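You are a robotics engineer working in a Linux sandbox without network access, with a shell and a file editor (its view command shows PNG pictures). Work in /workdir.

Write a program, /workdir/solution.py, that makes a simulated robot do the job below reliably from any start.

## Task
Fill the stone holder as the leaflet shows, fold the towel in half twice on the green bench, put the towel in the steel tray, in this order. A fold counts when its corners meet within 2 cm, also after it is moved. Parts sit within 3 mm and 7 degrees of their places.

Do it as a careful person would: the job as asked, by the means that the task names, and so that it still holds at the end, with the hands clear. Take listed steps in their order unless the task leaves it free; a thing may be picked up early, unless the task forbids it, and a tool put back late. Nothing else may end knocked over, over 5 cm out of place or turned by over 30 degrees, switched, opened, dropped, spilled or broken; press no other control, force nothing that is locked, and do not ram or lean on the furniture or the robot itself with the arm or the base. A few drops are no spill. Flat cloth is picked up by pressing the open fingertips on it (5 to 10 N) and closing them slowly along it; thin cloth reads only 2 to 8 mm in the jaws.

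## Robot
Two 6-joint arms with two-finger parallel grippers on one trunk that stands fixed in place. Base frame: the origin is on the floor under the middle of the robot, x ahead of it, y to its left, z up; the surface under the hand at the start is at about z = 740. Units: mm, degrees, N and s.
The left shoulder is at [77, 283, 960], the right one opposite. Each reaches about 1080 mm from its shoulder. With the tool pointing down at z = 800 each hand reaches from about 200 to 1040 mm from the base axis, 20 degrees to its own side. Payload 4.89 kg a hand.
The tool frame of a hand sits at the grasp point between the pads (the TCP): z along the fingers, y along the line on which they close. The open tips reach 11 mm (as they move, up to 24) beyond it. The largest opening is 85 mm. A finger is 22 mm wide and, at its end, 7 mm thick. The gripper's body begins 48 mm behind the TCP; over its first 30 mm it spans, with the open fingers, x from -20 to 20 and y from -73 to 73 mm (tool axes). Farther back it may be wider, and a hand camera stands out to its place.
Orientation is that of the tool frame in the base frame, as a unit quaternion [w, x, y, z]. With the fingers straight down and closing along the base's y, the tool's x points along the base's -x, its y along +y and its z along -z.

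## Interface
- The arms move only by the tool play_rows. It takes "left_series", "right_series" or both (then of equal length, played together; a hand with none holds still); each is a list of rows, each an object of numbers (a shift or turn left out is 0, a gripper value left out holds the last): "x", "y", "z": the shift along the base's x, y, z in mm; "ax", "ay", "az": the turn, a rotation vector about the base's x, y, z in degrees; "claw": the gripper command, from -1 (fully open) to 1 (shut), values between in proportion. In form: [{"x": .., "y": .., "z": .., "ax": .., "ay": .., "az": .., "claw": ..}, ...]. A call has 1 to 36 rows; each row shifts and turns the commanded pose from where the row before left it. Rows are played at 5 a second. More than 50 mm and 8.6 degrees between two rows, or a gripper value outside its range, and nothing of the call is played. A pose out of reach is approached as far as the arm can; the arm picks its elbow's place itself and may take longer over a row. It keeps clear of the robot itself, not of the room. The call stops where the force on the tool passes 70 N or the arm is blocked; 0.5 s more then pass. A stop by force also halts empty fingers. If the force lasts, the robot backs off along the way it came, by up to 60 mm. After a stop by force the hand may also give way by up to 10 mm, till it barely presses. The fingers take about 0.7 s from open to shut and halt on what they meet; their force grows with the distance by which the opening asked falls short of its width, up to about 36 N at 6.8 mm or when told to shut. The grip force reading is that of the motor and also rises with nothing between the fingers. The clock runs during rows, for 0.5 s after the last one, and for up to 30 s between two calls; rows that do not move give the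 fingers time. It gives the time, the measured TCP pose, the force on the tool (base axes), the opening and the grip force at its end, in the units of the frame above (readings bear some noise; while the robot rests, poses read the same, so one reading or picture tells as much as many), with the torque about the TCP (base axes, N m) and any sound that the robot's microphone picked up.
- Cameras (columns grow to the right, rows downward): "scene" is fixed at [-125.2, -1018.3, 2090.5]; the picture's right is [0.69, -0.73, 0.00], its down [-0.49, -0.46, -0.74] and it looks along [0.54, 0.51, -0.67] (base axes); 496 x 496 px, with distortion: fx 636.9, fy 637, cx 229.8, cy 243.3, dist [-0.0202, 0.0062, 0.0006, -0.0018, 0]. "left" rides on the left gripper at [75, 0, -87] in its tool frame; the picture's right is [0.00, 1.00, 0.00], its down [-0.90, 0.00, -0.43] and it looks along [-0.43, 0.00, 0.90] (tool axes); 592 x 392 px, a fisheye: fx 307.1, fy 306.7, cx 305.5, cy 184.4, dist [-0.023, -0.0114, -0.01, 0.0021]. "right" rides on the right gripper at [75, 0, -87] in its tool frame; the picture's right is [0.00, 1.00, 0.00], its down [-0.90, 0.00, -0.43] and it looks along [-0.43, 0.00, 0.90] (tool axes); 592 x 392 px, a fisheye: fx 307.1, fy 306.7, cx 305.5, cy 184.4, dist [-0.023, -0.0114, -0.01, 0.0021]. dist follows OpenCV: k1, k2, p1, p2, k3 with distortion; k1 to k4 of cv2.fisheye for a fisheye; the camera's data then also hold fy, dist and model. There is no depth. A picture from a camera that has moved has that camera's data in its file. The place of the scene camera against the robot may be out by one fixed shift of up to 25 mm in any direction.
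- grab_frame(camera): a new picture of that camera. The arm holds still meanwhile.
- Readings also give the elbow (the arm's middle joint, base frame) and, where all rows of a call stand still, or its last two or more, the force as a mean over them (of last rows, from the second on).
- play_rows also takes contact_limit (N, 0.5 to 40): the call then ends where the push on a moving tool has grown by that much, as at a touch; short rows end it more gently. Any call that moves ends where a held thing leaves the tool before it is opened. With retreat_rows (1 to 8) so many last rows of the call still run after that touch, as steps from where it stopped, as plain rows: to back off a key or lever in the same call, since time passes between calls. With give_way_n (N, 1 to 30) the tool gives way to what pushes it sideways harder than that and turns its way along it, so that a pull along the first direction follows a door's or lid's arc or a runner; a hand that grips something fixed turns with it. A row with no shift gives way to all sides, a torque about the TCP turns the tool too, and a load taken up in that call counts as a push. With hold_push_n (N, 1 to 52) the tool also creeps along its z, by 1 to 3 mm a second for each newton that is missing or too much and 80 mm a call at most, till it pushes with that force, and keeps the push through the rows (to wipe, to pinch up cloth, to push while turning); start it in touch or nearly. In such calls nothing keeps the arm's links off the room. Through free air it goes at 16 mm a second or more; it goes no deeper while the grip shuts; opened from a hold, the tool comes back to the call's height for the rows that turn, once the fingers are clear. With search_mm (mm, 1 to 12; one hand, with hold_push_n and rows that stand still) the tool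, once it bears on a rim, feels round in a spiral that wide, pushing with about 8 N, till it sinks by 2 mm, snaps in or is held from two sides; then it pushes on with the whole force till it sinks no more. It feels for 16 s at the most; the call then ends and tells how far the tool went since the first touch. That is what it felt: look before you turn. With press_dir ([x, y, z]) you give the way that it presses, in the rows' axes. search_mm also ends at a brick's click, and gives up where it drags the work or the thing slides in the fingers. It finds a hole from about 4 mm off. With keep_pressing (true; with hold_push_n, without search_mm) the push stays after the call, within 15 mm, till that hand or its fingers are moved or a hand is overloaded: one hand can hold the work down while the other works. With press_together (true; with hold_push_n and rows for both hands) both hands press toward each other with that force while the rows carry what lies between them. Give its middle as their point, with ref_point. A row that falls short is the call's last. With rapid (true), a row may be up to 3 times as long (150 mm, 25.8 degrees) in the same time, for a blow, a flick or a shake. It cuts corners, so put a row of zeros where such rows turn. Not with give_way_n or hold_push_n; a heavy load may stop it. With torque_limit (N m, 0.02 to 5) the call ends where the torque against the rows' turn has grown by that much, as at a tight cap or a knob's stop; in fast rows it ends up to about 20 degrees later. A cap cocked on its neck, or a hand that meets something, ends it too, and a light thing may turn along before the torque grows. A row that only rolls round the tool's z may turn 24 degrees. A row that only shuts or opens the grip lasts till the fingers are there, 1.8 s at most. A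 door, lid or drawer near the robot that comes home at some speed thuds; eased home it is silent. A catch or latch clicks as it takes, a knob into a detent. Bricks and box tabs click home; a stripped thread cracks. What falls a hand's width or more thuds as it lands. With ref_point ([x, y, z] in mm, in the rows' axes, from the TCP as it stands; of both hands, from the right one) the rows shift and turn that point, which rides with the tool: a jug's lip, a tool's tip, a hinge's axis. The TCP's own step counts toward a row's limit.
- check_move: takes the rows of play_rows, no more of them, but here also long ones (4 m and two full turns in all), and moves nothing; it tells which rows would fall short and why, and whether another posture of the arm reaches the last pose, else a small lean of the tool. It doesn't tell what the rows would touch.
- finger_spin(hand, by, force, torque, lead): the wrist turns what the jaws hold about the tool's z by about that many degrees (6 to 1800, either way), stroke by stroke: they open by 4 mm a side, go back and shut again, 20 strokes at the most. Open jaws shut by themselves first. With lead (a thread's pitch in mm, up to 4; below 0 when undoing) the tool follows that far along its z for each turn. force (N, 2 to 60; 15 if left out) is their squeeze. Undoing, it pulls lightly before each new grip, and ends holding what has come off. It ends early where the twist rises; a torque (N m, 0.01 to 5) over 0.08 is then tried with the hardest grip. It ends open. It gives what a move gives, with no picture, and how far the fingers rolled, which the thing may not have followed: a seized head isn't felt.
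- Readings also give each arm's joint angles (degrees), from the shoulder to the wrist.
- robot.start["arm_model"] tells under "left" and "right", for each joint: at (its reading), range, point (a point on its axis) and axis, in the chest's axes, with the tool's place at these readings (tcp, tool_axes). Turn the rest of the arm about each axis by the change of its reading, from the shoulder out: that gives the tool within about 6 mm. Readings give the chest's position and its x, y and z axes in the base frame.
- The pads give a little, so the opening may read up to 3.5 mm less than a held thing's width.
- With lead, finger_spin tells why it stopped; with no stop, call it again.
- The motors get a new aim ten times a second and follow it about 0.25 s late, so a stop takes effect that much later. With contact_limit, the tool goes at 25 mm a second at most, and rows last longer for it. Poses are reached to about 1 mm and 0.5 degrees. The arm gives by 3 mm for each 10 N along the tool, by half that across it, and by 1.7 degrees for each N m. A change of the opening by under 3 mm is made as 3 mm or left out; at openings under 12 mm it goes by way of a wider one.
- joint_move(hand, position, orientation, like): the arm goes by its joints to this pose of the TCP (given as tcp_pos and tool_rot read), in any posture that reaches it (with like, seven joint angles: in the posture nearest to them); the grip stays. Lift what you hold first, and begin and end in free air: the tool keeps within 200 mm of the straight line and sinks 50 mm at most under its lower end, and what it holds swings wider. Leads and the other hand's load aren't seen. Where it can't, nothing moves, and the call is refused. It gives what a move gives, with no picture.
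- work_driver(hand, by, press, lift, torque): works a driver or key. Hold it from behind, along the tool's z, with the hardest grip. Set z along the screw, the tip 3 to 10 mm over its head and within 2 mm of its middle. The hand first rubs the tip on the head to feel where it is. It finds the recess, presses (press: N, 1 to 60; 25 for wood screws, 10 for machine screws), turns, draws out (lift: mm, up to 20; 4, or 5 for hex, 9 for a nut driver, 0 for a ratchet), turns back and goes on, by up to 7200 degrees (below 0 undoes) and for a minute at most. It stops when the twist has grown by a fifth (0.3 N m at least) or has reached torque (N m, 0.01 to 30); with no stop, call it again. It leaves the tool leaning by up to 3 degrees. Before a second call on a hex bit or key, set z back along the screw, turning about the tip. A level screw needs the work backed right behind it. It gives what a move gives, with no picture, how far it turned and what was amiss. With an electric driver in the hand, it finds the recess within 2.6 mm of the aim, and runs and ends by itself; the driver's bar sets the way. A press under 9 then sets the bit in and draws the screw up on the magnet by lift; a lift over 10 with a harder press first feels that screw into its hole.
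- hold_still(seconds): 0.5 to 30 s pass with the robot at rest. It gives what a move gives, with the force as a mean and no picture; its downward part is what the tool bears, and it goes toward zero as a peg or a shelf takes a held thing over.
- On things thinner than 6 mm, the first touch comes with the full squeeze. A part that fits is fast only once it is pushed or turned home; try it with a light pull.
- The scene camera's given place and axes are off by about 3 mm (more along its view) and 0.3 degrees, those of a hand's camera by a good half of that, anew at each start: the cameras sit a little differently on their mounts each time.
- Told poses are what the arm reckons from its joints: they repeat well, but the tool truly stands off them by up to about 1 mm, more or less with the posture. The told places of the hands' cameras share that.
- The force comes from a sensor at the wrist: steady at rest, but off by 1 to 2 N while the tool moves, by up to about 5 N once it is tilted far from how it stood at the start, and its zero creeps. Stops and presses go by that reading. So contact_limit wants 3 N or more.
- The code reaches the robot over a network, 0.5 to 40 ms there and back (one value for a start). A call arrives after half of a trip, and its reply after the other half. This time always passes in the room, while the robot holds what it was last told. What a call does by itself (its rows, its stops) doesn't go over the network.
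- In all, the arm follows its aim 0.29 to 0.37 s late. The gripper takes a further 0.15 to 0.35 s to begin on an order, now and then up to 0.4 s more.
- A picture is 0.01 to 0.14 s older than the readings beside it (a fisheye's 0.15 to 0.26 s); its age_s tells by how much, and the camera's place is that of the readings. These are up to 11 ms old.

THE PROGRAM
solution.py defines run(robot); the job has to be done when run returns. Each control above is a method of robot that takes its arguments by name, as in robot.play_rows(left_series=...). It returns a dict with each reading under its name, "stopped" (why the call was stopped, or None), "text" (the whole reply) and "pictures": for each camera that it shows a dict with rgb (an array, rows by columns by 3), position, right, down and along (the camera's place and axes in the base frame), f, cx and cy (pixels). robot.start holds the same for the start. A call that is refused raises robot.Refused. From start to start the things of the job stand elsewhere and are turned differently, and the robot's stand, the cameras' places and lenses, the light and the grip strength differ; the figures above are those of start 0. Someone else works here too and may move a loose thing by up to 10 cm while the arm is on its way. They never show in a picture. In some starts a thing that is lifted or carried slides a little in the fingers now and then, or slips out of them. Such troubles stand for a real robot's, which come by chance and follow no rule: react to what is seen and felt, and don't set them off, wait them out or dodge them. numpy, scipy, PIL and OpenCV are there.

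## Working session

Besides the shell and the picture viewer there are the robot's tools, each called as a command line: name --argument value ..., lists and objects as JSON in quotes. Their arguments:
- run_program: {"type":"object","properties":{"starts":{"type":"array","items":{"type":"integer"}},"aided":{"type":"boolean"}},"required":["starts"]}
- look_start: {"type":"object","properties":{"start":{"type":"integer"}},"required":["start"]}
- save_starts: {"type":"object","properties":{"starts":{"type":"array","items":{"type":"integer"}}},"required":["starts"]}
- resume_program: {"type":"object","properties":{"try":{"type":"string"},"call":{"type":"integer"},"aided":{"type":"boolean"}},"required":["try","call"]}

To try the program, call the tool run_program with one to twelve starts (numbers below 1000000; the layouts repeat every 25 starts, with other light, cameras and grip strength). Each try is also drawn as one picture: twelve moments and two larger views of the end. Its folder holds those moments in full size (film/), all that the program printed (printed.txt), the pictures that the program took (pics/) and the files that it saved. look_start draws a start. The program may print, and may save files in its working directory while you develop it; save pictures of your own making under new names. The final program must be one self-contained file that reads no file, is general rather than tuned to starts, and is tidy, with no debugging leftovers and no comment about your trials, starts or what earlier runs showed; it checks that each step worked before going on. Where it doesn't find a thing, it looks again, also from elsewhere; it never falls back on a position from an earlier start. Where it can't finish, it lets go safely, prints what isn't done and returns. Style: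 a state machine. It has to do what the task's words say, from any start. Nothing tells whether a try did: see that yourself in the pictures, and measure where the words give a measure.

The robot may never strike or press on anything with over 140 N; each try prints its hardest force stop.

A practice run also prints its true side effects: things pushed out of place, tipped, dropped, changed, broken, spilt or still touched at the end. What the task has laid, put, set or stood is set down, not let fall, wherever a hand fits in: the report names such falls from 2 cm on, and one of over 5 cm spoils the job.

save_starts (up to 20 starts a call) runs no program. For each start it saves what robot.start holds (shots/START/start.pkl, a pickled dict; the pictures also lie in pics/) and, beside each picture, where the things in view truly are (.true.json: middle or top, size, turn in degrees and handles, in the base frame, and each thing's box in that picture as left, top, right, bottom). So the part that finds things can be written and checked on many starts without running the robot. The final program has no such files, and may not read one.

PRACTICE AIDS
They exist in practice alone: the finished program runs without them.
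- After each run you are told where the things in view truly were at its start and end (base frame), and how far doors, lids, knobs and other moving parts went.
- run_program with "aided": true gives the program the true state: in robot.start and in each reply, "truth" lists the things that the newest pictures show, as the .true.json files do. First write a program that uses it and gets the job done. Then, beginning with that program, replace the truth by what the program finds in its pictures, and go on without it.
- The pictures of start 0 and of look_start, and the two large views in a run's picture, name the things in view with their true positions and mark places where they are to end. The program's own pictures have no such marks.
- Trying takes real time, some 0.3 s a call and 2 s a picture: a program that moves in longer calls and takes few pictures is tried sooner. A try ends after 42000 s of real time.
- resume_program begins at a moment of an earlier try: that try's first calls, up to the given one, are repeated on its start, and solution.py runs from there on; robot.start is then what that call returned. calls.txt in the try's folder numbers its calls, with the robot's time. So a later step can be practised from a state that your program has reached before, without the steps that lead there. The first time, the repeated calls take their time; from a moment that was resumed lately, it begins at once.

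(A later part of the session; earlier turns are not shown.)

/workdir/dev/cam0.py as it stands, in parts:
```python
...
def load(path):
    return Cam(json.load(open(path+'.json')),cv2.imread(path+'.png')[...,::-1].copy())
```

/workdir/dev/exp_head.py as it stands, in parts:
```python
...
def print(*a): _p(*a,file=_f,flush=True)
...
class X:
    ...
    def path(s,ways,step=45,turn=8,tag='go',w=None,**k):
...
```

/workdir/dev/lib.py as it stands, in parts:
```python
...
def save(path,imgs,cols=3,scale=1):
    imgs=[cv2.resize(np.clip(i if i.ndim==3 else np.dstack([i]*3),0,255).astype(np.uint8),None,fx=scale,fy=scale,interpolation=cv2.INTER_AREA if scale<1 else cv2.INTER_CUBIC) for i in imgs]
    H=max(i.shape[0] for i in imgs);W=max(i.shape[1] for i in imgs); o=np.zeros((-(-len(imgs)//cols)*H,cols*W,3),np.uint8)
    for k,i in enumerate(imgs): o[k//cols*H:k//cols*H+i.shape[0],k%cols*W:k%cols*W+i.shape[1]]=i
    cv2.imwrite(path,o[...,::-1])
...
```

run_program --starts '[503,512,513,514,515,516,517,518,519,520,521,522]'

```text
start 503: the program ran to its end; ended at 930 s after 728 calls; force stops 0; side effects: none; picture: runs/063_start503/film.png
truly, at the start (base frame, mm): coarse water stone middle [711.0, -235.0, 765.0], turned -86.0 degrees; medium water stone middle [721.0, -298.0, 765.0], turned -88.0 degrees; fine water stone middle [722.0, -398.0, 765.0], turned -108.0 degrees; leather strop middle [604.0, -446.0, 763.0], turned -12.0 degrees; long slip stone middle [659.0, -162.0, 762.0], turned 61.0 degrees; short slip stone middle [664.0, -475.0, 762.0], turned 8.0 degrees; rubbing stone middle [624.0, 239.0, 767.0], turned -179.0 degrees; polishing bar middle [672.0, 301.0, 770.0], turned 42.0 degrees; honing oil flask middle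 [695.0, 488.0, 790.0], turned 5.0 degrees; towel middle [805.0, 30.0, 742.0], its own corners [[628.0, 186.0, 741.0], [628.0, -126.0, 741.0], [983.0, -125.0, 741.0], [983.0, 186.0, 742.0]], 96% lying open; green bench top [935.0, 30.0, 740.0], turned -90.0 degrees; cloth tray top [913.0, 381.0, 744.0], turned -69.0 degrees; steel tray middle [913.0, 381.0, 751.0], turned -69.0 degrees
truly, at the end (base frame, mm): coarse water stone middle [895.0, -203.0, 773.0], turned -90.0 degrees; medium water stone middle [896.0, -251.0, 773.0], turned -90.0 degrees; fine water stone middle [895.0, -295.0, 773.0], turned -90.0 degrees; leather strop middle [895.0, -337.0, 771.0], turned -90.0 degrees; long slip stone middle [933.0, -377.0, 770.0], turned 90.0 degrees; short slip stone middle [844.0, -376.0, 770.0], turned 90.0 degrees; rubbing stone middle [838.0, -420.0, 775.0], turned 90.0 degrees; polishing bar middle [893.0, -420.0, 778.0], turned 90.0 degrees; honing oil flask middle [951.0, -421.0, 798.0], turned 8.0 degrees; towel middle [905.0, 384.0, 747.0], its own corners [[857.0, 285.0, 750.0], [850.0, 280.0, 745.0], [848.0, 279.0, 747.0], [851.0, 282.0, 748.0]], 26% lying open; green bench top [935.0, 30.0, 740.0], turned -90.0 degrees; cloth tray top [913.0, 381.0, 744.0], turned -69.0 degrees
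Done: the holder is full, and the folded towel lies in the tray.

start 512: the program ran to its end; ended at 959 s after 755 calls; force stops 0; side effects: none; picture: runs/063_start512/film.png
truly, at the start (base frame, mm): coarse water stone middle [683.0, -138.0, 765.0], turned -97.0 degrees; medium water stone middle [698.0, -210.0, 765.0], turned -74.0 degrees; fine water stone middle [805.0, -450.0, 765.0], turned 14.0 degrees; leather strop middle [699.0, -318.0, 763.0], turned -82.0 degrees; long slip stone middle [699.0, -384.0, 762.0], turned 87.0 degrees; short slip stone middle [659.0, -449.0, 762.0], turned -171.0 degrees; rubbing stone middle [679.0, 268.0, 767.0], turned -115.0 degrees; polishing bar middle [692.0, 348.0, 770.0], turned 45.0 degrees; honing oil flask middle [653.0, 443.0, 790.0], turned 125.0 degrees; towel middle [805.0, 80.0, 742.0], its own corners [[628.0, 236.0, 741.0], [628.0, -76.0, 741.0], [983.0, -75.0, 741.0], [983.0, 236.0, 742.0]], 96% lying open; green bench top [935.0, 80.0, 740.0], turned -90.0 degrees; cloth tray top [881.0, 446.0, 744.0], turned -77.0 degrees
truly, at the end (base frame, mm): coarse water stone middle [895.0, -153.0, 773.0], turned -90.0 degrees; medium water stone middle [895.0, -201.0, 773.0], turned -90.0 degrees; fine water stone middle [896.0, -245.0, 773.0], turned 90.0 degrees; leather strop middle [896.0, -287.0, 771.0], turned -90.0 degrees; long slip stone middle [933.0, -326.0, 770.0], turned 90.0 degrees; short slip stone middle [844.0, -326.0, 770.0], turned -90.0 degrees; rubbing stone middle [837.0, -370.0, 775.0], turned -90.0 degrees; polishing bar middle [893.0, -369.0, 778.0], turned 90.0 degrees; honing oil flask middle [951.0, -371.0, 798.0], turned 131.0 degrees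; towel middle [876.0, 447.0, 748.0], its own corners [[811.0, 358.0, 750.0], [805.0, 358.0, 745.0], [802.0, 358.0, 747.0], [803.0, 356.0, 748.0]], 25% lying open; green bench top [935.0, 80.0, 740.0], turned -90.0 degrees; cloth tray top [881.0, 446.0, 744.0], turned -77.0 degrees; wax tin middle [780.0, -800.0, 752.0], turned -90.0 degrees
Done: the holder is full, and the folded towel lies in the tray.

start 513: the program ran to its end; ended at 924 s after 699 calls; force stops 0; side effects: none; picture: runs/063_start513/film.png
truly, at the start (base frame, mm): coarse water stone middle [699.0, -311.0, 765.0], turned -92.0 degrees; medium water stone middle [717.0, -401.0, 765.0], turned 86.0 degrees; fine water stone middle [754.0, -531.0, 765.0], turned -169.0 degrees; leather strop middle [700.0, -438.0, 763.0], turned -90.0 degrees; long slip stone middle [661.0, -244.0, 762.0], turned -91.0 degrees; short slip stone middle [805.0, -553.0, 762.0], turned -5.0 degrees; rubbing stone middle [675.0, 232.0, 767.0], turned 94.0 degrees; polishing bar middle [757.0, 185.0, 770.0], turned -51.0 degrees; honing oil flask middle [644.0, 493.0, 790.0], turned 13.0 degrees; towel middle [785.0, 11.0, 742.0], its own corners [[616.0, 175.0, 741.0], [601.0, -136.0, 741.0], [955.0, -152.0, 741.0], [970.0, 158.0, 742.0]], 97% lying open; green bench top [935.0, -20.0, 740.0], turned -90.0 degrees; cloth tray top [927.0, 337.0, 744.0], turned -84.0 degrees
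truly, at the end (base frame, mm): coarse water stone middle [895.0, -251.0, 773.0], turned -90.0 degrees; medium water stone middle [895.0, -299.0, 773.0], turned 90.0 degrees; fine water stone middle [895.0, -344.0, 773.0], turned -90.0 degrees; leather strop middle [895.0, -386.0, 771.0], turned -90.0 degrees; long slip stone middle [933.0, -426.0, 770.0], turned -90.0 degrees; short slip stone middle [845.0, -426.0, 770.0], turned -90.0 degrees; rubbing stone middle [836.0, -470.0, 775.0], turned 90.0 degrees; polishing bar middle [893.0, -470.0, 778.0], turned -90.0 degrees; honing oil flask middle [951.0, -470.0, 798.0], turned 11.0 degrees; towel middle [923.0, 350.0, 748.0], its own corners [[845.0, 269.0, 750.0], [841.0, 271.0, 745.0], [839.0, 271.0, 747.0], [840.0, 268.0, 747.0]], 26% lying open; green bench top [935.0, -20.0, 740.0], turned -90.0 degrees; cloth tray top [927.0, 337.0, 744.0], turned -84.0 degrees
insert: the fine water stone did not go into its pocket
Done: the holder is full, and the folded towel lies in the tray.

start 514: the program ran to its end; ended at 916 s after 704 calls; force stops 0; side effects: none; picture: runs/063_start514/film.png
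truly, at the start (base frame, mm): coarse water stone middle [714.0, -133.0, 765.0], turned -86.0 degrees; medium water stone middle [712.0, -60.0, 765.0], turned 75.0 degrees; fine water stone middle [705.0, -188.0, 765.0], turned -90.0 degrees; leather strop middle [622.0, -294.0, 763.0], turned -9.0 degrees; long slip stone middle [699.0, -297.0, 762.0], turned 22.0 degrees; short slip stone middle [794.0, -407.0, 762.0], turned 72.0 degrees; rubbing stone middle [732.0, 573.0, 767.0], turned -40.0 degrees; polishing bar middle [649.0, 482.0, 770.0], turned 169.0 degrees; honing oil flask middle [645.0, 368.0, 790.0], turned 145.0 degrees; towel middle [805.0, 130.0, 742.0], its own corners [[628.0, 286.0, 741.0], [628.0, -26.0, 741.0], [983.0, -25.0, 741.0], [983.0, 286.0, 742.0]], 96% lying open; green bench top [935.0, 130.0, 740.0], turned -90.0 degrees; cloth tray top [914.0, 455.0, 744.0], turned -98.0 degrees
truly, at the end (base frame, mm): coarse water stone middle [896.0, -101.0, 773.0], turned -90.0 degrees; medium water stone middle [896.0, -149.0, 773.0], turned 90.0 degrees; fine water stone middle [896.0, -194.0, 773.0], turned -90.0 degrees; leather strop middle [896.0, -236.0, 771.0], turned -90.0 degrees; long slip stone middle [933.0, -275.0, 770.0], turned 90.0 degrees; short slip stone middle [845.0, -276.0, 770.0], turned 90.0 degrees; rubbing stone middle [836.0, -320.0, 775.0], turned 90.0 degrees; polishing bar middle [894.0, -320.0, 778.0], turned -91.0 degrees; honing oil flask middle [951.0, -320.0, 798.0], turned 155.0 degrees; towel middle [916.0, 461.0, 748.0], its own corners [[819.0, 408.0, 750.0], [817.0, 402.0, 745.0], [815.0, 404.0, 746.0], [814.0, 407.0, 748.0]], 26% lying open; green bench top [935.0, 130.0, 740.0], turned -90.0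 degrees; cloth tray top [914.0, 455.0, 744.0], turned -98.0 degrees; wax tin middle [780.0, -750.0, 752.0], turned -90.0 degrees
Done: the holder is full, and the folded towel lies in the tray.

start 515: the program ran to its end; ended at 969 s after 750 calls; force stops 0; side effects: none; picture: runs/063_start515/film.png
truly, at the start (base frame, mm): coarse water stone middle [728.0, -223.0, 765.0], turned -67.0 degrees; medium water stone middle [702.0, -391.0, 765.0], turned -83.0 degrees; fine water stone middle [696.0, -510.0, 765.0], turned 15.0 degrees; leather strop middle [605.0, -388.0, 763.0], turned -1.0 degrees; long slip stone middle [614.0, -522.0, 762.0], turned 44.0 degrees; short slip stone middle [828.0, -518.0, 762.0], turned -115.0 degrees; rubbing stone middle [726.0, 271.0, 767.0], turned -134.0 degrees; polishing bar middle [626.0, 218.0, 770.0], turned -104.0 degrees; honing oil flask middle [712.0, 398.0, 790.0], turned -66.0 degrees; towel middle [787.0, 2.0, 742.0], its own corners [[627.0, 175.0, 741.0], [595.0, -135.0, 741.0], [949.0, -170.0, 741.0], [980.0, 139.0, 742.0]], 96% lying open; green bench top [935.0, -20.0, 740.0], turned -90.0 degrees; cloth tray top [926.0, 354.0, 744.0], turned -110.0 degrees
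truly, at the end (base frame, mm): coarse water stone middle [895.0, -252.0, 773.0], turned -90.0 degrees; medium water stone middle [896.0, -300.0, 773.0], turned -90.0 degrees; fine water stone middle [896.0, -344.0, 773.0], turned 90.0 degrees; leather strop middle [896.0, -385.0, 771.0], turned -90.0 degrees; long slip stone middle [933.0, -426.0, 770.0], turned 90.0 degrees; short slip stone middle [846.0, -426.0, 770.0], turned 90.0 degrees; rubbing stone middle [838.0, -469.0, 775.0], turned -90.0 degrees; polishing bar middle [894.0, -470.0, 778.0], turned -90.0 degrees; honing oil flask middle [952.0, -469.0, 798.0], turned -65.0 degrees; towel middle [927.0, 362.0, 748.0], its own corners [[817.0, 326.0, 750.0], [822.0, 322.0, 745.0], [819.0, 324.0, 746.0], [814.0, 326.0, 748.0]], 26% lying open; green bench top [935.0, -20.0, 740.0], turned -90.0 degrees; cloth tray top [926.0, 354.0, 744.0], turned -110.0 degrees
Done: the holder is full, and the folded towel lies in the tray.

start 516: the program ran to its end; ended at 976 s after 741 calls; force stops 0; side effects: none; picture: runs/063_start516/film.png
truly, at the start (base frame, mm): coarse water stone middle [759.0, -146.0, 765.0], turned 92.0 degrees; medium water stone middle [727.0, -222.0, 765.0], turned -67.0 degrees; fine water stone middle [718.0, -300.0, 765.0], turned -88.0 degrees; leather strop middle [735.0, -437.0, 763.0], turned -118.0 degrees; long slip stone middle [727.0, -529.0, 762.0], turned 83.0 degrees; short slip stone middle [861.0, -508.0, 762.0], turned -167.0 degrees; rubbing stone middle [697.0, 264.0, 767.0], turned 115.0 degrees; polishing bar middle [683.0, 368.0, 770.0], turned -63.0 degrees; honing oil flask middle [712.0, 443.0, 790.0], turned -139.0 degrees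; towel middle [830.0, 59.0, 742.0], its own corners [[652.0, 214.0, 741.0], [654.0, -97.0, 741.0], [1009.0, -95.0, 741.0], [1007.0, 216.0, 742.0]], 96% lying open; green bench top [985.0, 30.0, 740.0], turned -90.0 degrees; cloth tray top [907.0, 396.0, 744.0], turned -84.0 degrees
truly, at the end (base frame, mm): coarse water stone middle [946.0, -203.0, 773.0], turned 90.0 degrees; medium water stone middle [945.0, -250.0, 773.0], turned -90.0 degrees; fine water stone middle [946.0, -294.0, 773.0], turned -90.0 degrees; leather strop middle [946.0, -337.0, 771.0], turned -90.0 degrees; long slip stone middle [982.0, -376.0, 770.0], turned 90.0 degrees; short slip stone middle [895.0, -377.0, 770.0], turned -90.0 degrees; rubbing stone middle [886.0, -421.0, 775.0], turned 90.0 degrees; polishing bar middle [943.0, -421.0, 778.0], turned -90.0 degrees; honing oil flask middle [1000.0, -421.0, 798.0], turned -146.0 degrees; towel middle [907.0, 400.0, 748.0], its own corners [[836.0, 314.0, 750.0], [830.0, 314.0, 745.0], [826.0, 315.0, 747.0], [830.0, 313.0, 748.0]], 26% lying open; green bench top [985.0, 30.0, 740.0], turned -90.0 degrees; cloth tray top [907.0, 396.0, 744.0], turned -84.0 degrees
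Done: the holder is full, and the folded towel lies in the tray.

start 517: the program ran to its end; ended at 900 s after 688 calls; force stops 0; side effects: none; picture: runs/063_start517/film.png
truly, at the start (base frame, mm): coarse water stone middle [790.0, -184.0, 765.0], turned -62.0 degrees; medium water stone middle [774.0, -434.0, 765.0], turned -61.0 degrees; fine water stone middle [675.0, -357.0, 765.0], turned -173.0 degrees; leather strop middle [734.0, -506.0, 763.0], turned 94.0 degrees; long slip stone middle [776.0, -336.0, 762.0], turned -39.0 degrees; short slip stone middle [687.0, -167.0, 762.0], turned 7.0 degrees; rubbing stone middle [682.0, 419.0, 767.0], turned -158.0 degrees; polishing bar middle [797.0, 554.0, 770.0], turned 42.0 degrees; honing oil flask middle [737.0, 257.0, 790.0], turned -2.0 degrees; towel middle [855.0, 31.0, 742.0], its own corners [[678.0, 186.0, 741.0], [678.0, -126.0, 741.0], [1033.0, -124.0, 741.0], [1033.0, 186.0, 742.0]], 96% lying open; green bench top [985.0, 30.0, 740.0], turned -90.0 degrees; cloth tray top [919.0, 340.0, 744.0], turned -100.0 degrees; steel tray middle [919.0, 340.0, 751.0], turned -100.0 degrees
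truly, at the end (base frame, mm): coarse water stone middle [945.0, -201.0, 773.0], turned -90.0 degrees; medium water stone middle [946.0, -249.0, 773.0], turned -90.0 degrees; fine water stone middle [945.0, -293.0, 773.0], turned -90.0 degrees; leather strop middle [945.0, -335.0, 771.0], turned 90.0 degrees; long slip stone middle [983.0, -376.0, 770.0], turned -90.0 degrees; short slip stone middle [895.0, -376.0, 770.0], turned 90.0 degrees; rubbing stone middle [886.0, -419.0, 775.0], turned -90.0 degrees; polishing bar middle [942.0, -419.0, 778.0], turned -90.0 degrees; honing oil flask middle [1002.0, -419.0, 798.0], turned 3.0 degrees; towel middle [921.0, 343.0, 748.0], its own corners [[831.0, 279.0, 751.0], [827.0, 276.0, 745.0], [825.0, 277.0, 746.0], [826.0, 276.0, 748.0]], 26% lying open; green bench top [985.0, 30.0, 740.0], turned -90.0 degrees; cloth tray top [919.0, 340.0, 744.0], turned -100.0 degrees
Done: the holder is full, and the folded towel lies in the tray.

start 518: the program ran to its end; ended at 935 s after 692 calls; force stops 0; side effects: none; picture: runs/063_start518/film.png
truly, at the start (base frame, mm): coarse water stone middle [700.0, -275.0, 765.0], turned -90.0 degrees; medium water stone middle [712.0, -322.0, 765.0], turned -87.0 degrees; fine water stone middle [708.0, -383.0, 765.0], turned -88.0 degrees; leather strop middle [738.0, -557.0, 763.0], turned -65.0 degrees; long slip stone middle [712.0, -446.0, 762.0], turned 140.0 degrees; short slip stone middle [757.0, -193.0, 762.0], turned -60.0 degrees; rubbing stone middle [628.0, 192.0, 767.0], turned 163.0 degrees; polishing bar middle [688.0, 299.0, 770.0], turned -164.0 degrees; honing oil flask middle [643.0, 459.0, 790.0], turned -137.0 degrees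; towel middle [792.0, 6.0, 742.0], its own corners [[610.0, 156.0, 741.0], [621.0, -156.0, 741.0], [975.0, -143.0, 741.0], [965.0, 168.0, 742.0]], 97% lying open; green bench top [935.0, -20.0, 740.0], turned -90.0 degrees; cloth tray top [926.0, 314.0, 744.0], turned -113.0 degrees; steel tray middle [926.0, 314.0, 751.0], turned -113.0 degrees
truly, at the end (base frame, mm): coarse water stone middle [895.0, -251.0, 773.0], turned -90.0 degrees; medium water stone middle [895.0, -300.0, 773.0], turned -90.0 degrees; fine water stone middle [895.0, -343.0, 773.0], turned -90.0 degrees; leather strop middle [895.0, -386.0, 771.0], turned -90.0 degrees; long slip stone middle [933.0, -426.0, 770.0], turned 90.0 degrees; short slip stone middle [845.0, -425.0, 770.0], turned -90.0 degrees; rubbing stone middle [838.0, -470.0, 775.0], turned 90.0 degrees; polishing bar middle [893.0, -469.0, 778.0], turned -90.0 degrees; honing oil flask middle [952.0, -470.0, 798.0], turned -132.0 degrees; towel middle [929.0, 318.0, 748.0], its own corners [[826.0, 292.0, 751.0], [817.0, 283.0, 745.0], [816.0, 284.0, 747.0], [819.0, 290.0, 748.0]], 26% lying open; green bench top [935.0, -20.0, 740.0], turned -90.0 degrees; cloth tray top [926.0, 314.0, 744.0], turned -113.0 degrees
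Done: the holder is full, and the folded towel lies in the tray.

start 519: the program ran to its end; ended at 1011 s after 788 calls; force stops 0; side effects: none; picture: runs/063_start519/film.png
truly, at the start (base frame, mm): coarse water stone middle [693.0, -316.0, 765.0], turned -64.0 degrees; medium water stone middle [695.0, -214.0, 765.0], turned 75.0 degrees; fine water stone middle [671.0, -457.0, 765.0], turned 83.0 degrees; leather strop middle [753.0, -557.0, 763.0], turned 79.0 degrees; long slip stone middle [778.0, -441.0, 762.0], turned 166.0 degrees; short slip stone middle [663.0, -394.0, 762.0], turned -89.0 degrees; rubbing stone middle [733.0, 378.0, 767.0], turned -62.0 degrees; polishing bar middle [698.0, 191.0, 770.0], turned -166.0 degrees; honing oil flask middle [634.0, 433.0, 790.0], turned 171.0 degrees; towel middle [805.0, -20.0, 742.0], its own corners [[628.0, 136.0, 741.0], [628.0, -176.0, 741.0], [983.0, -175.0, 741.0], [983.0, 136.0, 742.0]], 96% lying open; cloth tray top [929.0, 306.0, 744.0], turned -63.0 degrees; steel tray middle [929.0, 306.0, 751.0], turned -63.0 degrees
truly, at the end (base frame, mm): coarse water stone middle [895.0, -252.0, 773.0], turned -90.0 degrees; medium water stone middle [895.0, -301.0, 773.0], turned 90.0 degrees; fine water stone middle [895.0, -344.0, 773.0], turned 89.0 degrees; rubbing stone middle [837.0, -469.0, 775.0], turned -91.0 degrees; towel middle [928.0, 313.0, 748.0], its own corners [[906.0, 199.0, 750.0], [899.0, 206.0, 745.0], [898.0, 203.0, 747.0], [901.0, 198.0, 748.0]], 26% lying open; green bench top [935.0, -20.0, 740.0], turned -90.0 degrees; cloth tray top [929.0, 306.0, 744.0], turned -63.0 degrees
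insert: the leather strop did not go into its pocket
Done: the holder is full, and the folded towel lies in the tray.

start 520: the program ran to its end; ended at 1018 s after 774 calls; force stops 0; side effects: none; picture: runs/063_start520/film.png
truly, at the start (base frame, mm): coarse water stone middle [691.0, -235.0, 765.0], turned -88.0 degrees; medium water stone middle [673.0, -317.0, 765.0], turned -88.0 degrees; fine water stone middle [789.0, -334.0, 765.0], turned 179.0 degrees; leather strop middle [720.0, -467.0, 763.0], turned -152.0 degrees; long slip stone middle [742.0, -170.0, 762.0], turned 105.0 degrees; short slip stone middle [624.0, -447.0, 762.0], turned 56.0 degrees; rubbing stone middle [733.0, 283.0, 767.0], turned 19.0 degrees; polishing bar middle [664.0, 234.0, 770.0], turned -94.0 degrees; honing oil flask middle [653.0, 499.0, 790.0], turned -92.0 degrees; towel middle [796.0, 53.0, 742.0], its own corners [[615.0, 205.0, 741.0], [623.0, -107.0, 741.0], [978.0, -98.0, 741.0], [970.0, 213.0, 742.0]], 96% lying open; green bench top [935.0, 30.0, 740.0], turned -90.0 degrees; cloth tray top [896.0, 380.0, 744.0], turned -89.0 degrees
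truly, at the end (base frame, mm): coarse water stone middle [895.0, -203.0, 773.0], turned -90.0 degrees; medium water stone middle [895.0, -250.0, 773.0], turned -90.0 degrees; fine water stone middle [896.0, -295.0, 773.0], turned 90.0 degrees; leather strop middle [895.0, -337.0, 771.0], turned -90.0 degrees; honing oil flask middle [950.0, -421.0, 798.0], turned -82.0 degrees; towel middle [894.0, 382.0, 748.0], its own corners [[812.0, 302.0, 750.0], [809.0, 306.0, 745.0], [807.0, 306.0, 747.0], [807.0, 303.0, 748.0]], 26% lying open; green bench top [935.0, 30.0, 740.0], turned -90.0 degrees; cloth tray top [896.0, 380.0, 744.0], turned -89.0 degrees
carry: the long slip stone slipped or met something
Done: the holder is full, and the folded towel lies in the tray.

start 521: the program ran to its end; ended at 900 s after 706 calls; force stops 0; side effects: none; picture: runs/063_start521/film.png
truly, at the start (base frame, mm): coarse water stone middle [678.0, -173.0, 765.0], turned -79.0 degrees; medium water stone middle [672.0, -239.0, 765.0], turned -95.0 degrees; fine water stone middle [676.0, -288.0, 765.0], turned -86.0 degrees; leather strop middle [689.0, -340.0, 763.0], turned -94.0 degrees; long slip stone middle [689.0, -419.0, 762.0], turned -75.0 degrees; short slip stone middle [795.0, -424.0, 762.0], turned -103.0 degrees; rubbing stone middle [657.0, 259.0, 768.0], turned 110.0 degrees; polishing bar middle [720.0, 274.0, 771.0], turned -141.0 degrees; honing oil flask middle [671.0, 355.0, 790.0], turned -36.0 degrees; towel middle [844.0, 102.0, 742.0], its own corners [[667.0, 261.0, 741.0], [665.0, -52.0, 741.0], [1021.0, -56.0, 741.0], [1024.0, 257.0, 742.0]], 96% lying open; green bench top [935.0, 80.0, 740.0], turned -90.0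 degrees; cloth tray top [906.0, 462.0, 744.0], turned -72.0 degrees
truly, at the end (base frame, mm): coarse water stone middle [895.0, -152.0, 773.0], turned -90.0 degrees; medium water stone middle [896.0, -199.0, 773.0], turned -90.0 degrees; fine water stone middle [896.0, -243.0, 773.0], turned -91.0 degrees; leather strop middle [895.0, -285.0, 771.0], turned -90.0 degrees; long slip stone middle [933.0, -326.0, 770.0], turned -90.0 degrees; short slip stone middle [845.0, -325.0, 770.0], turned -90.0 degrees; rubbing stone middle [837.0, -370.0, 775.0], turned 90.0 degrees; polishing bar middle [894.0, -369.0, 778.0], turned -90.0 degrees; honing oil flask middle [950.0, -369.0, 798.0], turned -34.0 degrees; towel middle [900.0, 472.0, 748.0], its own corners [[839.0, 377.0, 750.0], [836.0, 376.0, 745.0], [833.0, 376.0, 747.0], [835.0, 375.0, 748.0]], 26% lying open; green bench top [935.0, 80.0, 740.0], turned -90.0 degrees; cloth tray top [906.0, 462.0, 744.0], turned -72.0 degrees; wax tin middle [780.0, -800.0, 752.0], turned -90.0 degrees
Done: the holder is full, and the folded towel lies in the tray.

start 522: the program ran to its end; ended at 913 s after 722 calls; force stops 0; side effects: none; picture: runs/063_start522/film.png
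truly, at the start (base frame, mm): coarse water stone middle [731.0, -271.0, 765.0], turned 77.0 degrees; medium water stone middle [692.0, -343.0, 765.0], turned -88.0 degrees; fine water stone middle [700.0, -387.0, 765.0], turned -90.0 degrees; leather strop middle [690.0, -559.0, 763.0], turned 102.0 degrees; long slip stone middle [694.0, -438.0, 762.0], turned -59.0 degrees; short slip stone middle [647.0, -486.0, 762.0], turned -90.0 degrees; rubbing stone middle [663.0, 213.0, 767.0], turned -56.0 degrees; polishing bar middle [634.0, 296.0, 770.0], turned 36.0 degrees; honing oil flask middle [590.0, 476.0, 790.0], turned -98.0 degrees; towel middle [805.0, -20.0, 742.0], its own corners [[628.0, 136.0, 741.0], [628.0, -176.0, 741.0], [983.0, -175.0, 741.0], [983.0, 136.0, 742.0]], 96% lying open; green bench top [935.0, -20.0, 740.0], turned -90.0 degrees; cloth tray top [843.0, 287.0, 744.0], turned -95.0 degrees; steel tray middle [843.0, 287.0, 751.0], turned -95.0 degrees
truly, at the end (base frame, mm): coarse water stone middle [895.0, -252.0, 773.0], turned 90.0 degrees; medium water stone middle [896.0, -300.0, 773.0], turned -90.0 degrees; fine water stone middle [895.0, -344.0, 773.0], turned -90.0 degrees; leather strop middle [896.0, -386.0, 771.0], turned 90.0 degrees; long slip stone middle [932.0, -426.0, 770.0], turned -90.0 degrees; short slip stone middle [845.0, -427.0, 770.0], turned -90.0 degrees; rubbing stone middle [836.0, -471.0, 775.0], turned -90.0 degrees; polishing bar middle [893.0, -470.0, 778.0], turned 90.0 degrees; honing oil flask middle [951.0, -470.0, 798.0], turned -96.0 degrees; towel middle [841.0, 280.0, 748.0], its own corners [[751.0, 206.0, 750.0], [752.0, 212.0, 745.0], [750.0, 213.0, 746.0], [749.0, 207.0, 748.0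]], 26% lying open; green bench top [935.0, -20.0, 740.0], turned -90.0 degrees; cloth tray top [843.0, 287.0, 744.0], turned -95.0 degrees
Done: the holder is full, and the folded towel lies in the tray.
```

View /workdir/runs/063_start519/film.png

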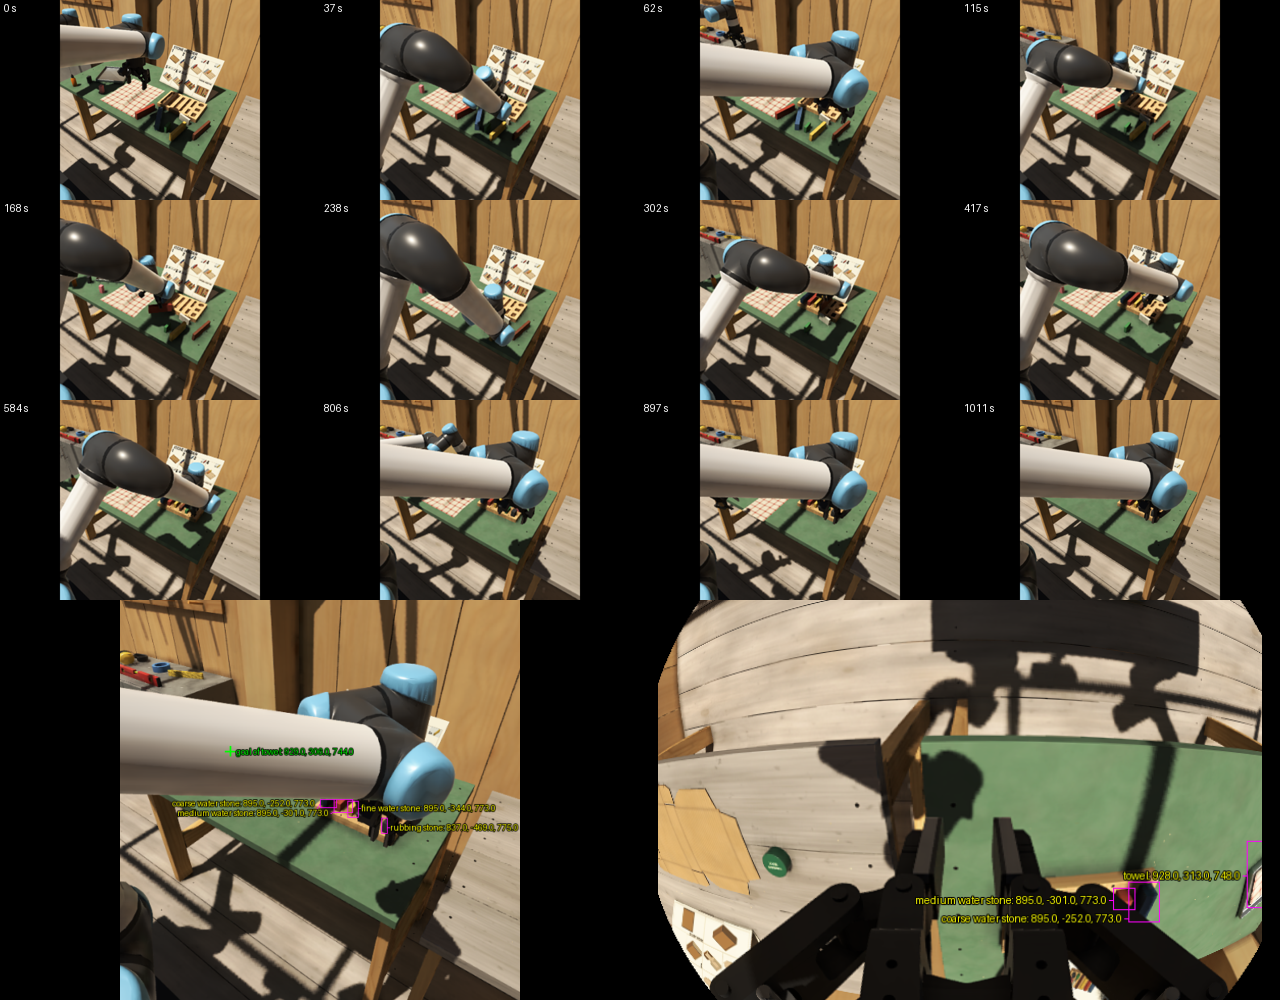

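View /workdir/runs/063_start520/film.png

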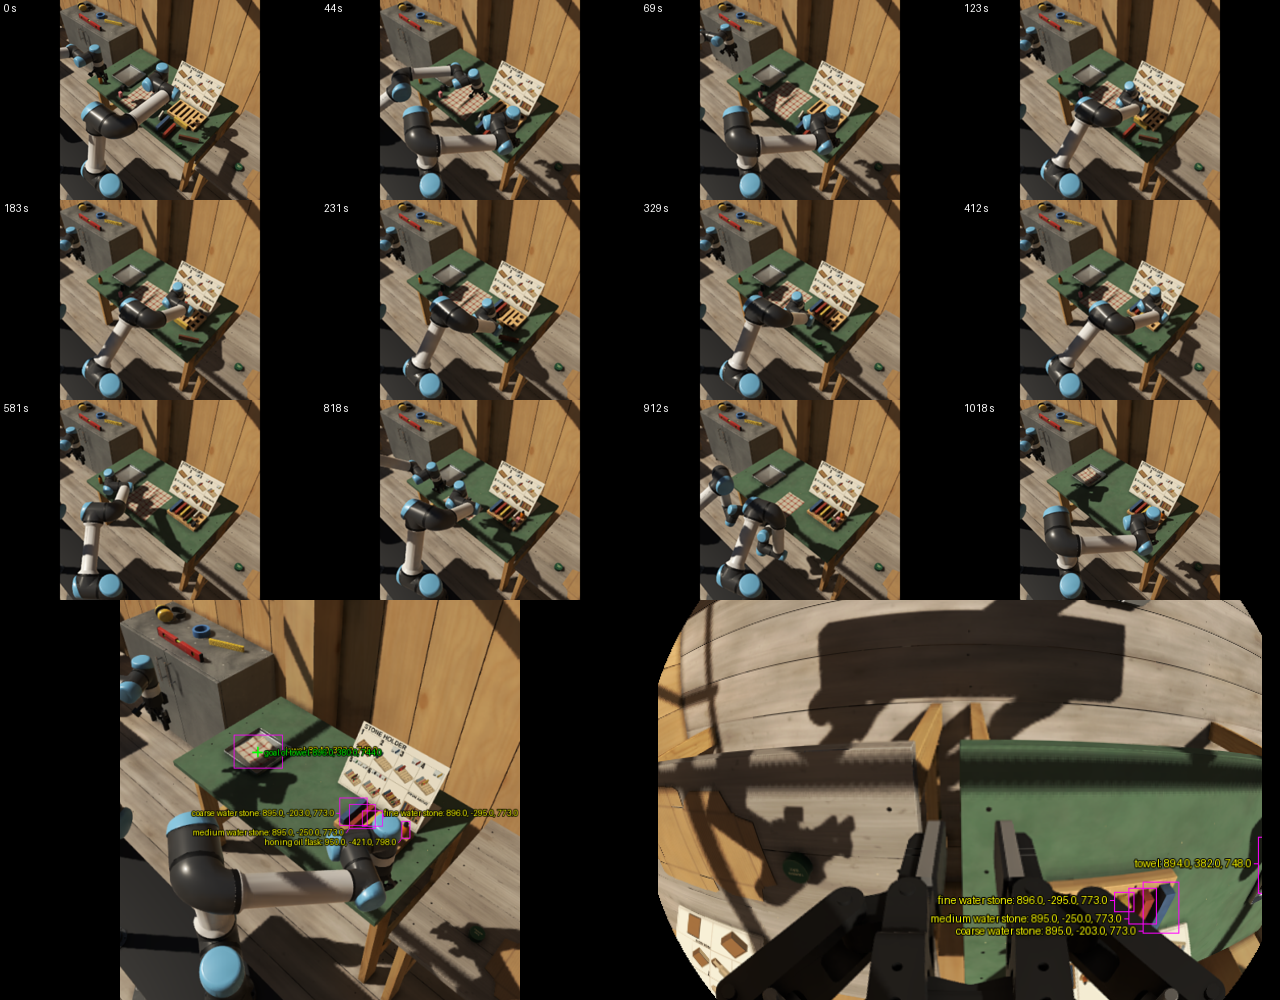

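```bash
cd /workdir; cmp solution.py tmp/final_063.py && cmp solution.py runs/063_start522/solution.py && echo same; ls runs/063_start519/film | tr '\n' ' '; cat runs/063_start*/printed.txt | sort | uniq -c | cut -c1-150
```

```text
same
00_0s.png 01_37s.png 02_62s.png 03_115s.png 04_168s.png 05_238s.png 06_302s.png 07_417s.png 08_584s.png 09_806s.png 10_897s.png 11_1011s.png      12 Done: the holder is full, and the folded towel lies in the tray.
      1 carry: the long slip stone slipped or met something
      1 insert: the fine water stone did not go into its pocket
      1 insert: the leather strop did not go into its pocket
```

```bash
cd /workdir && export OMP_NUM_THREADS=1 && cat > tmp/t47.py <<'E'
exec(open('dev/lib.py').read())
I=[]
for k,hy in ((519,-363),(520,-313),(513,-363)):
    P=[p[:-4] for p in sorted(glob.glob(f'runs/063_start{k}/pics/*.png'),key=lambda p:int(os.path.basename(p).split('_')[0]))][3:]
    J=[(p,json.load(open(p+'.json'))['position']) for p in P]
    H=[p for p,c in J if 'right' in p and abs(c[1]-hy)<15 and c[2]>990 and c[0]>700]
    I+=[cv2.imread(H[-1]+'.png')[...,::-1],cv2.imread(P[-1]+'.png')[...,::-1]]; print(H[-1][-14:],P[-1][-14:])
save('tmp/a.png',I[::2]+I[1::2],cols=3,scale=.8)
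E
python3 tmp/t47.py
```

```text
pics/636_right /pics/839_left
pics/589_right /pics/823_left
pics/544_right /pics/746_left
```

View /workdir/tmp/a.png

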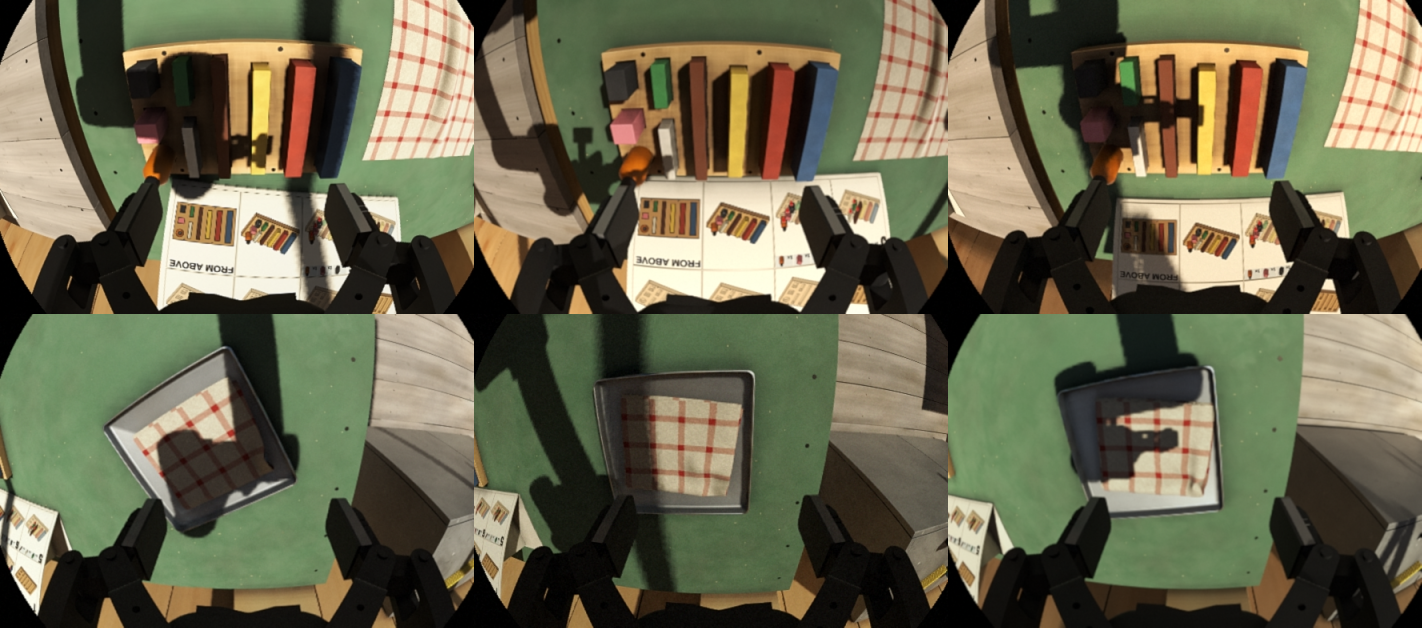

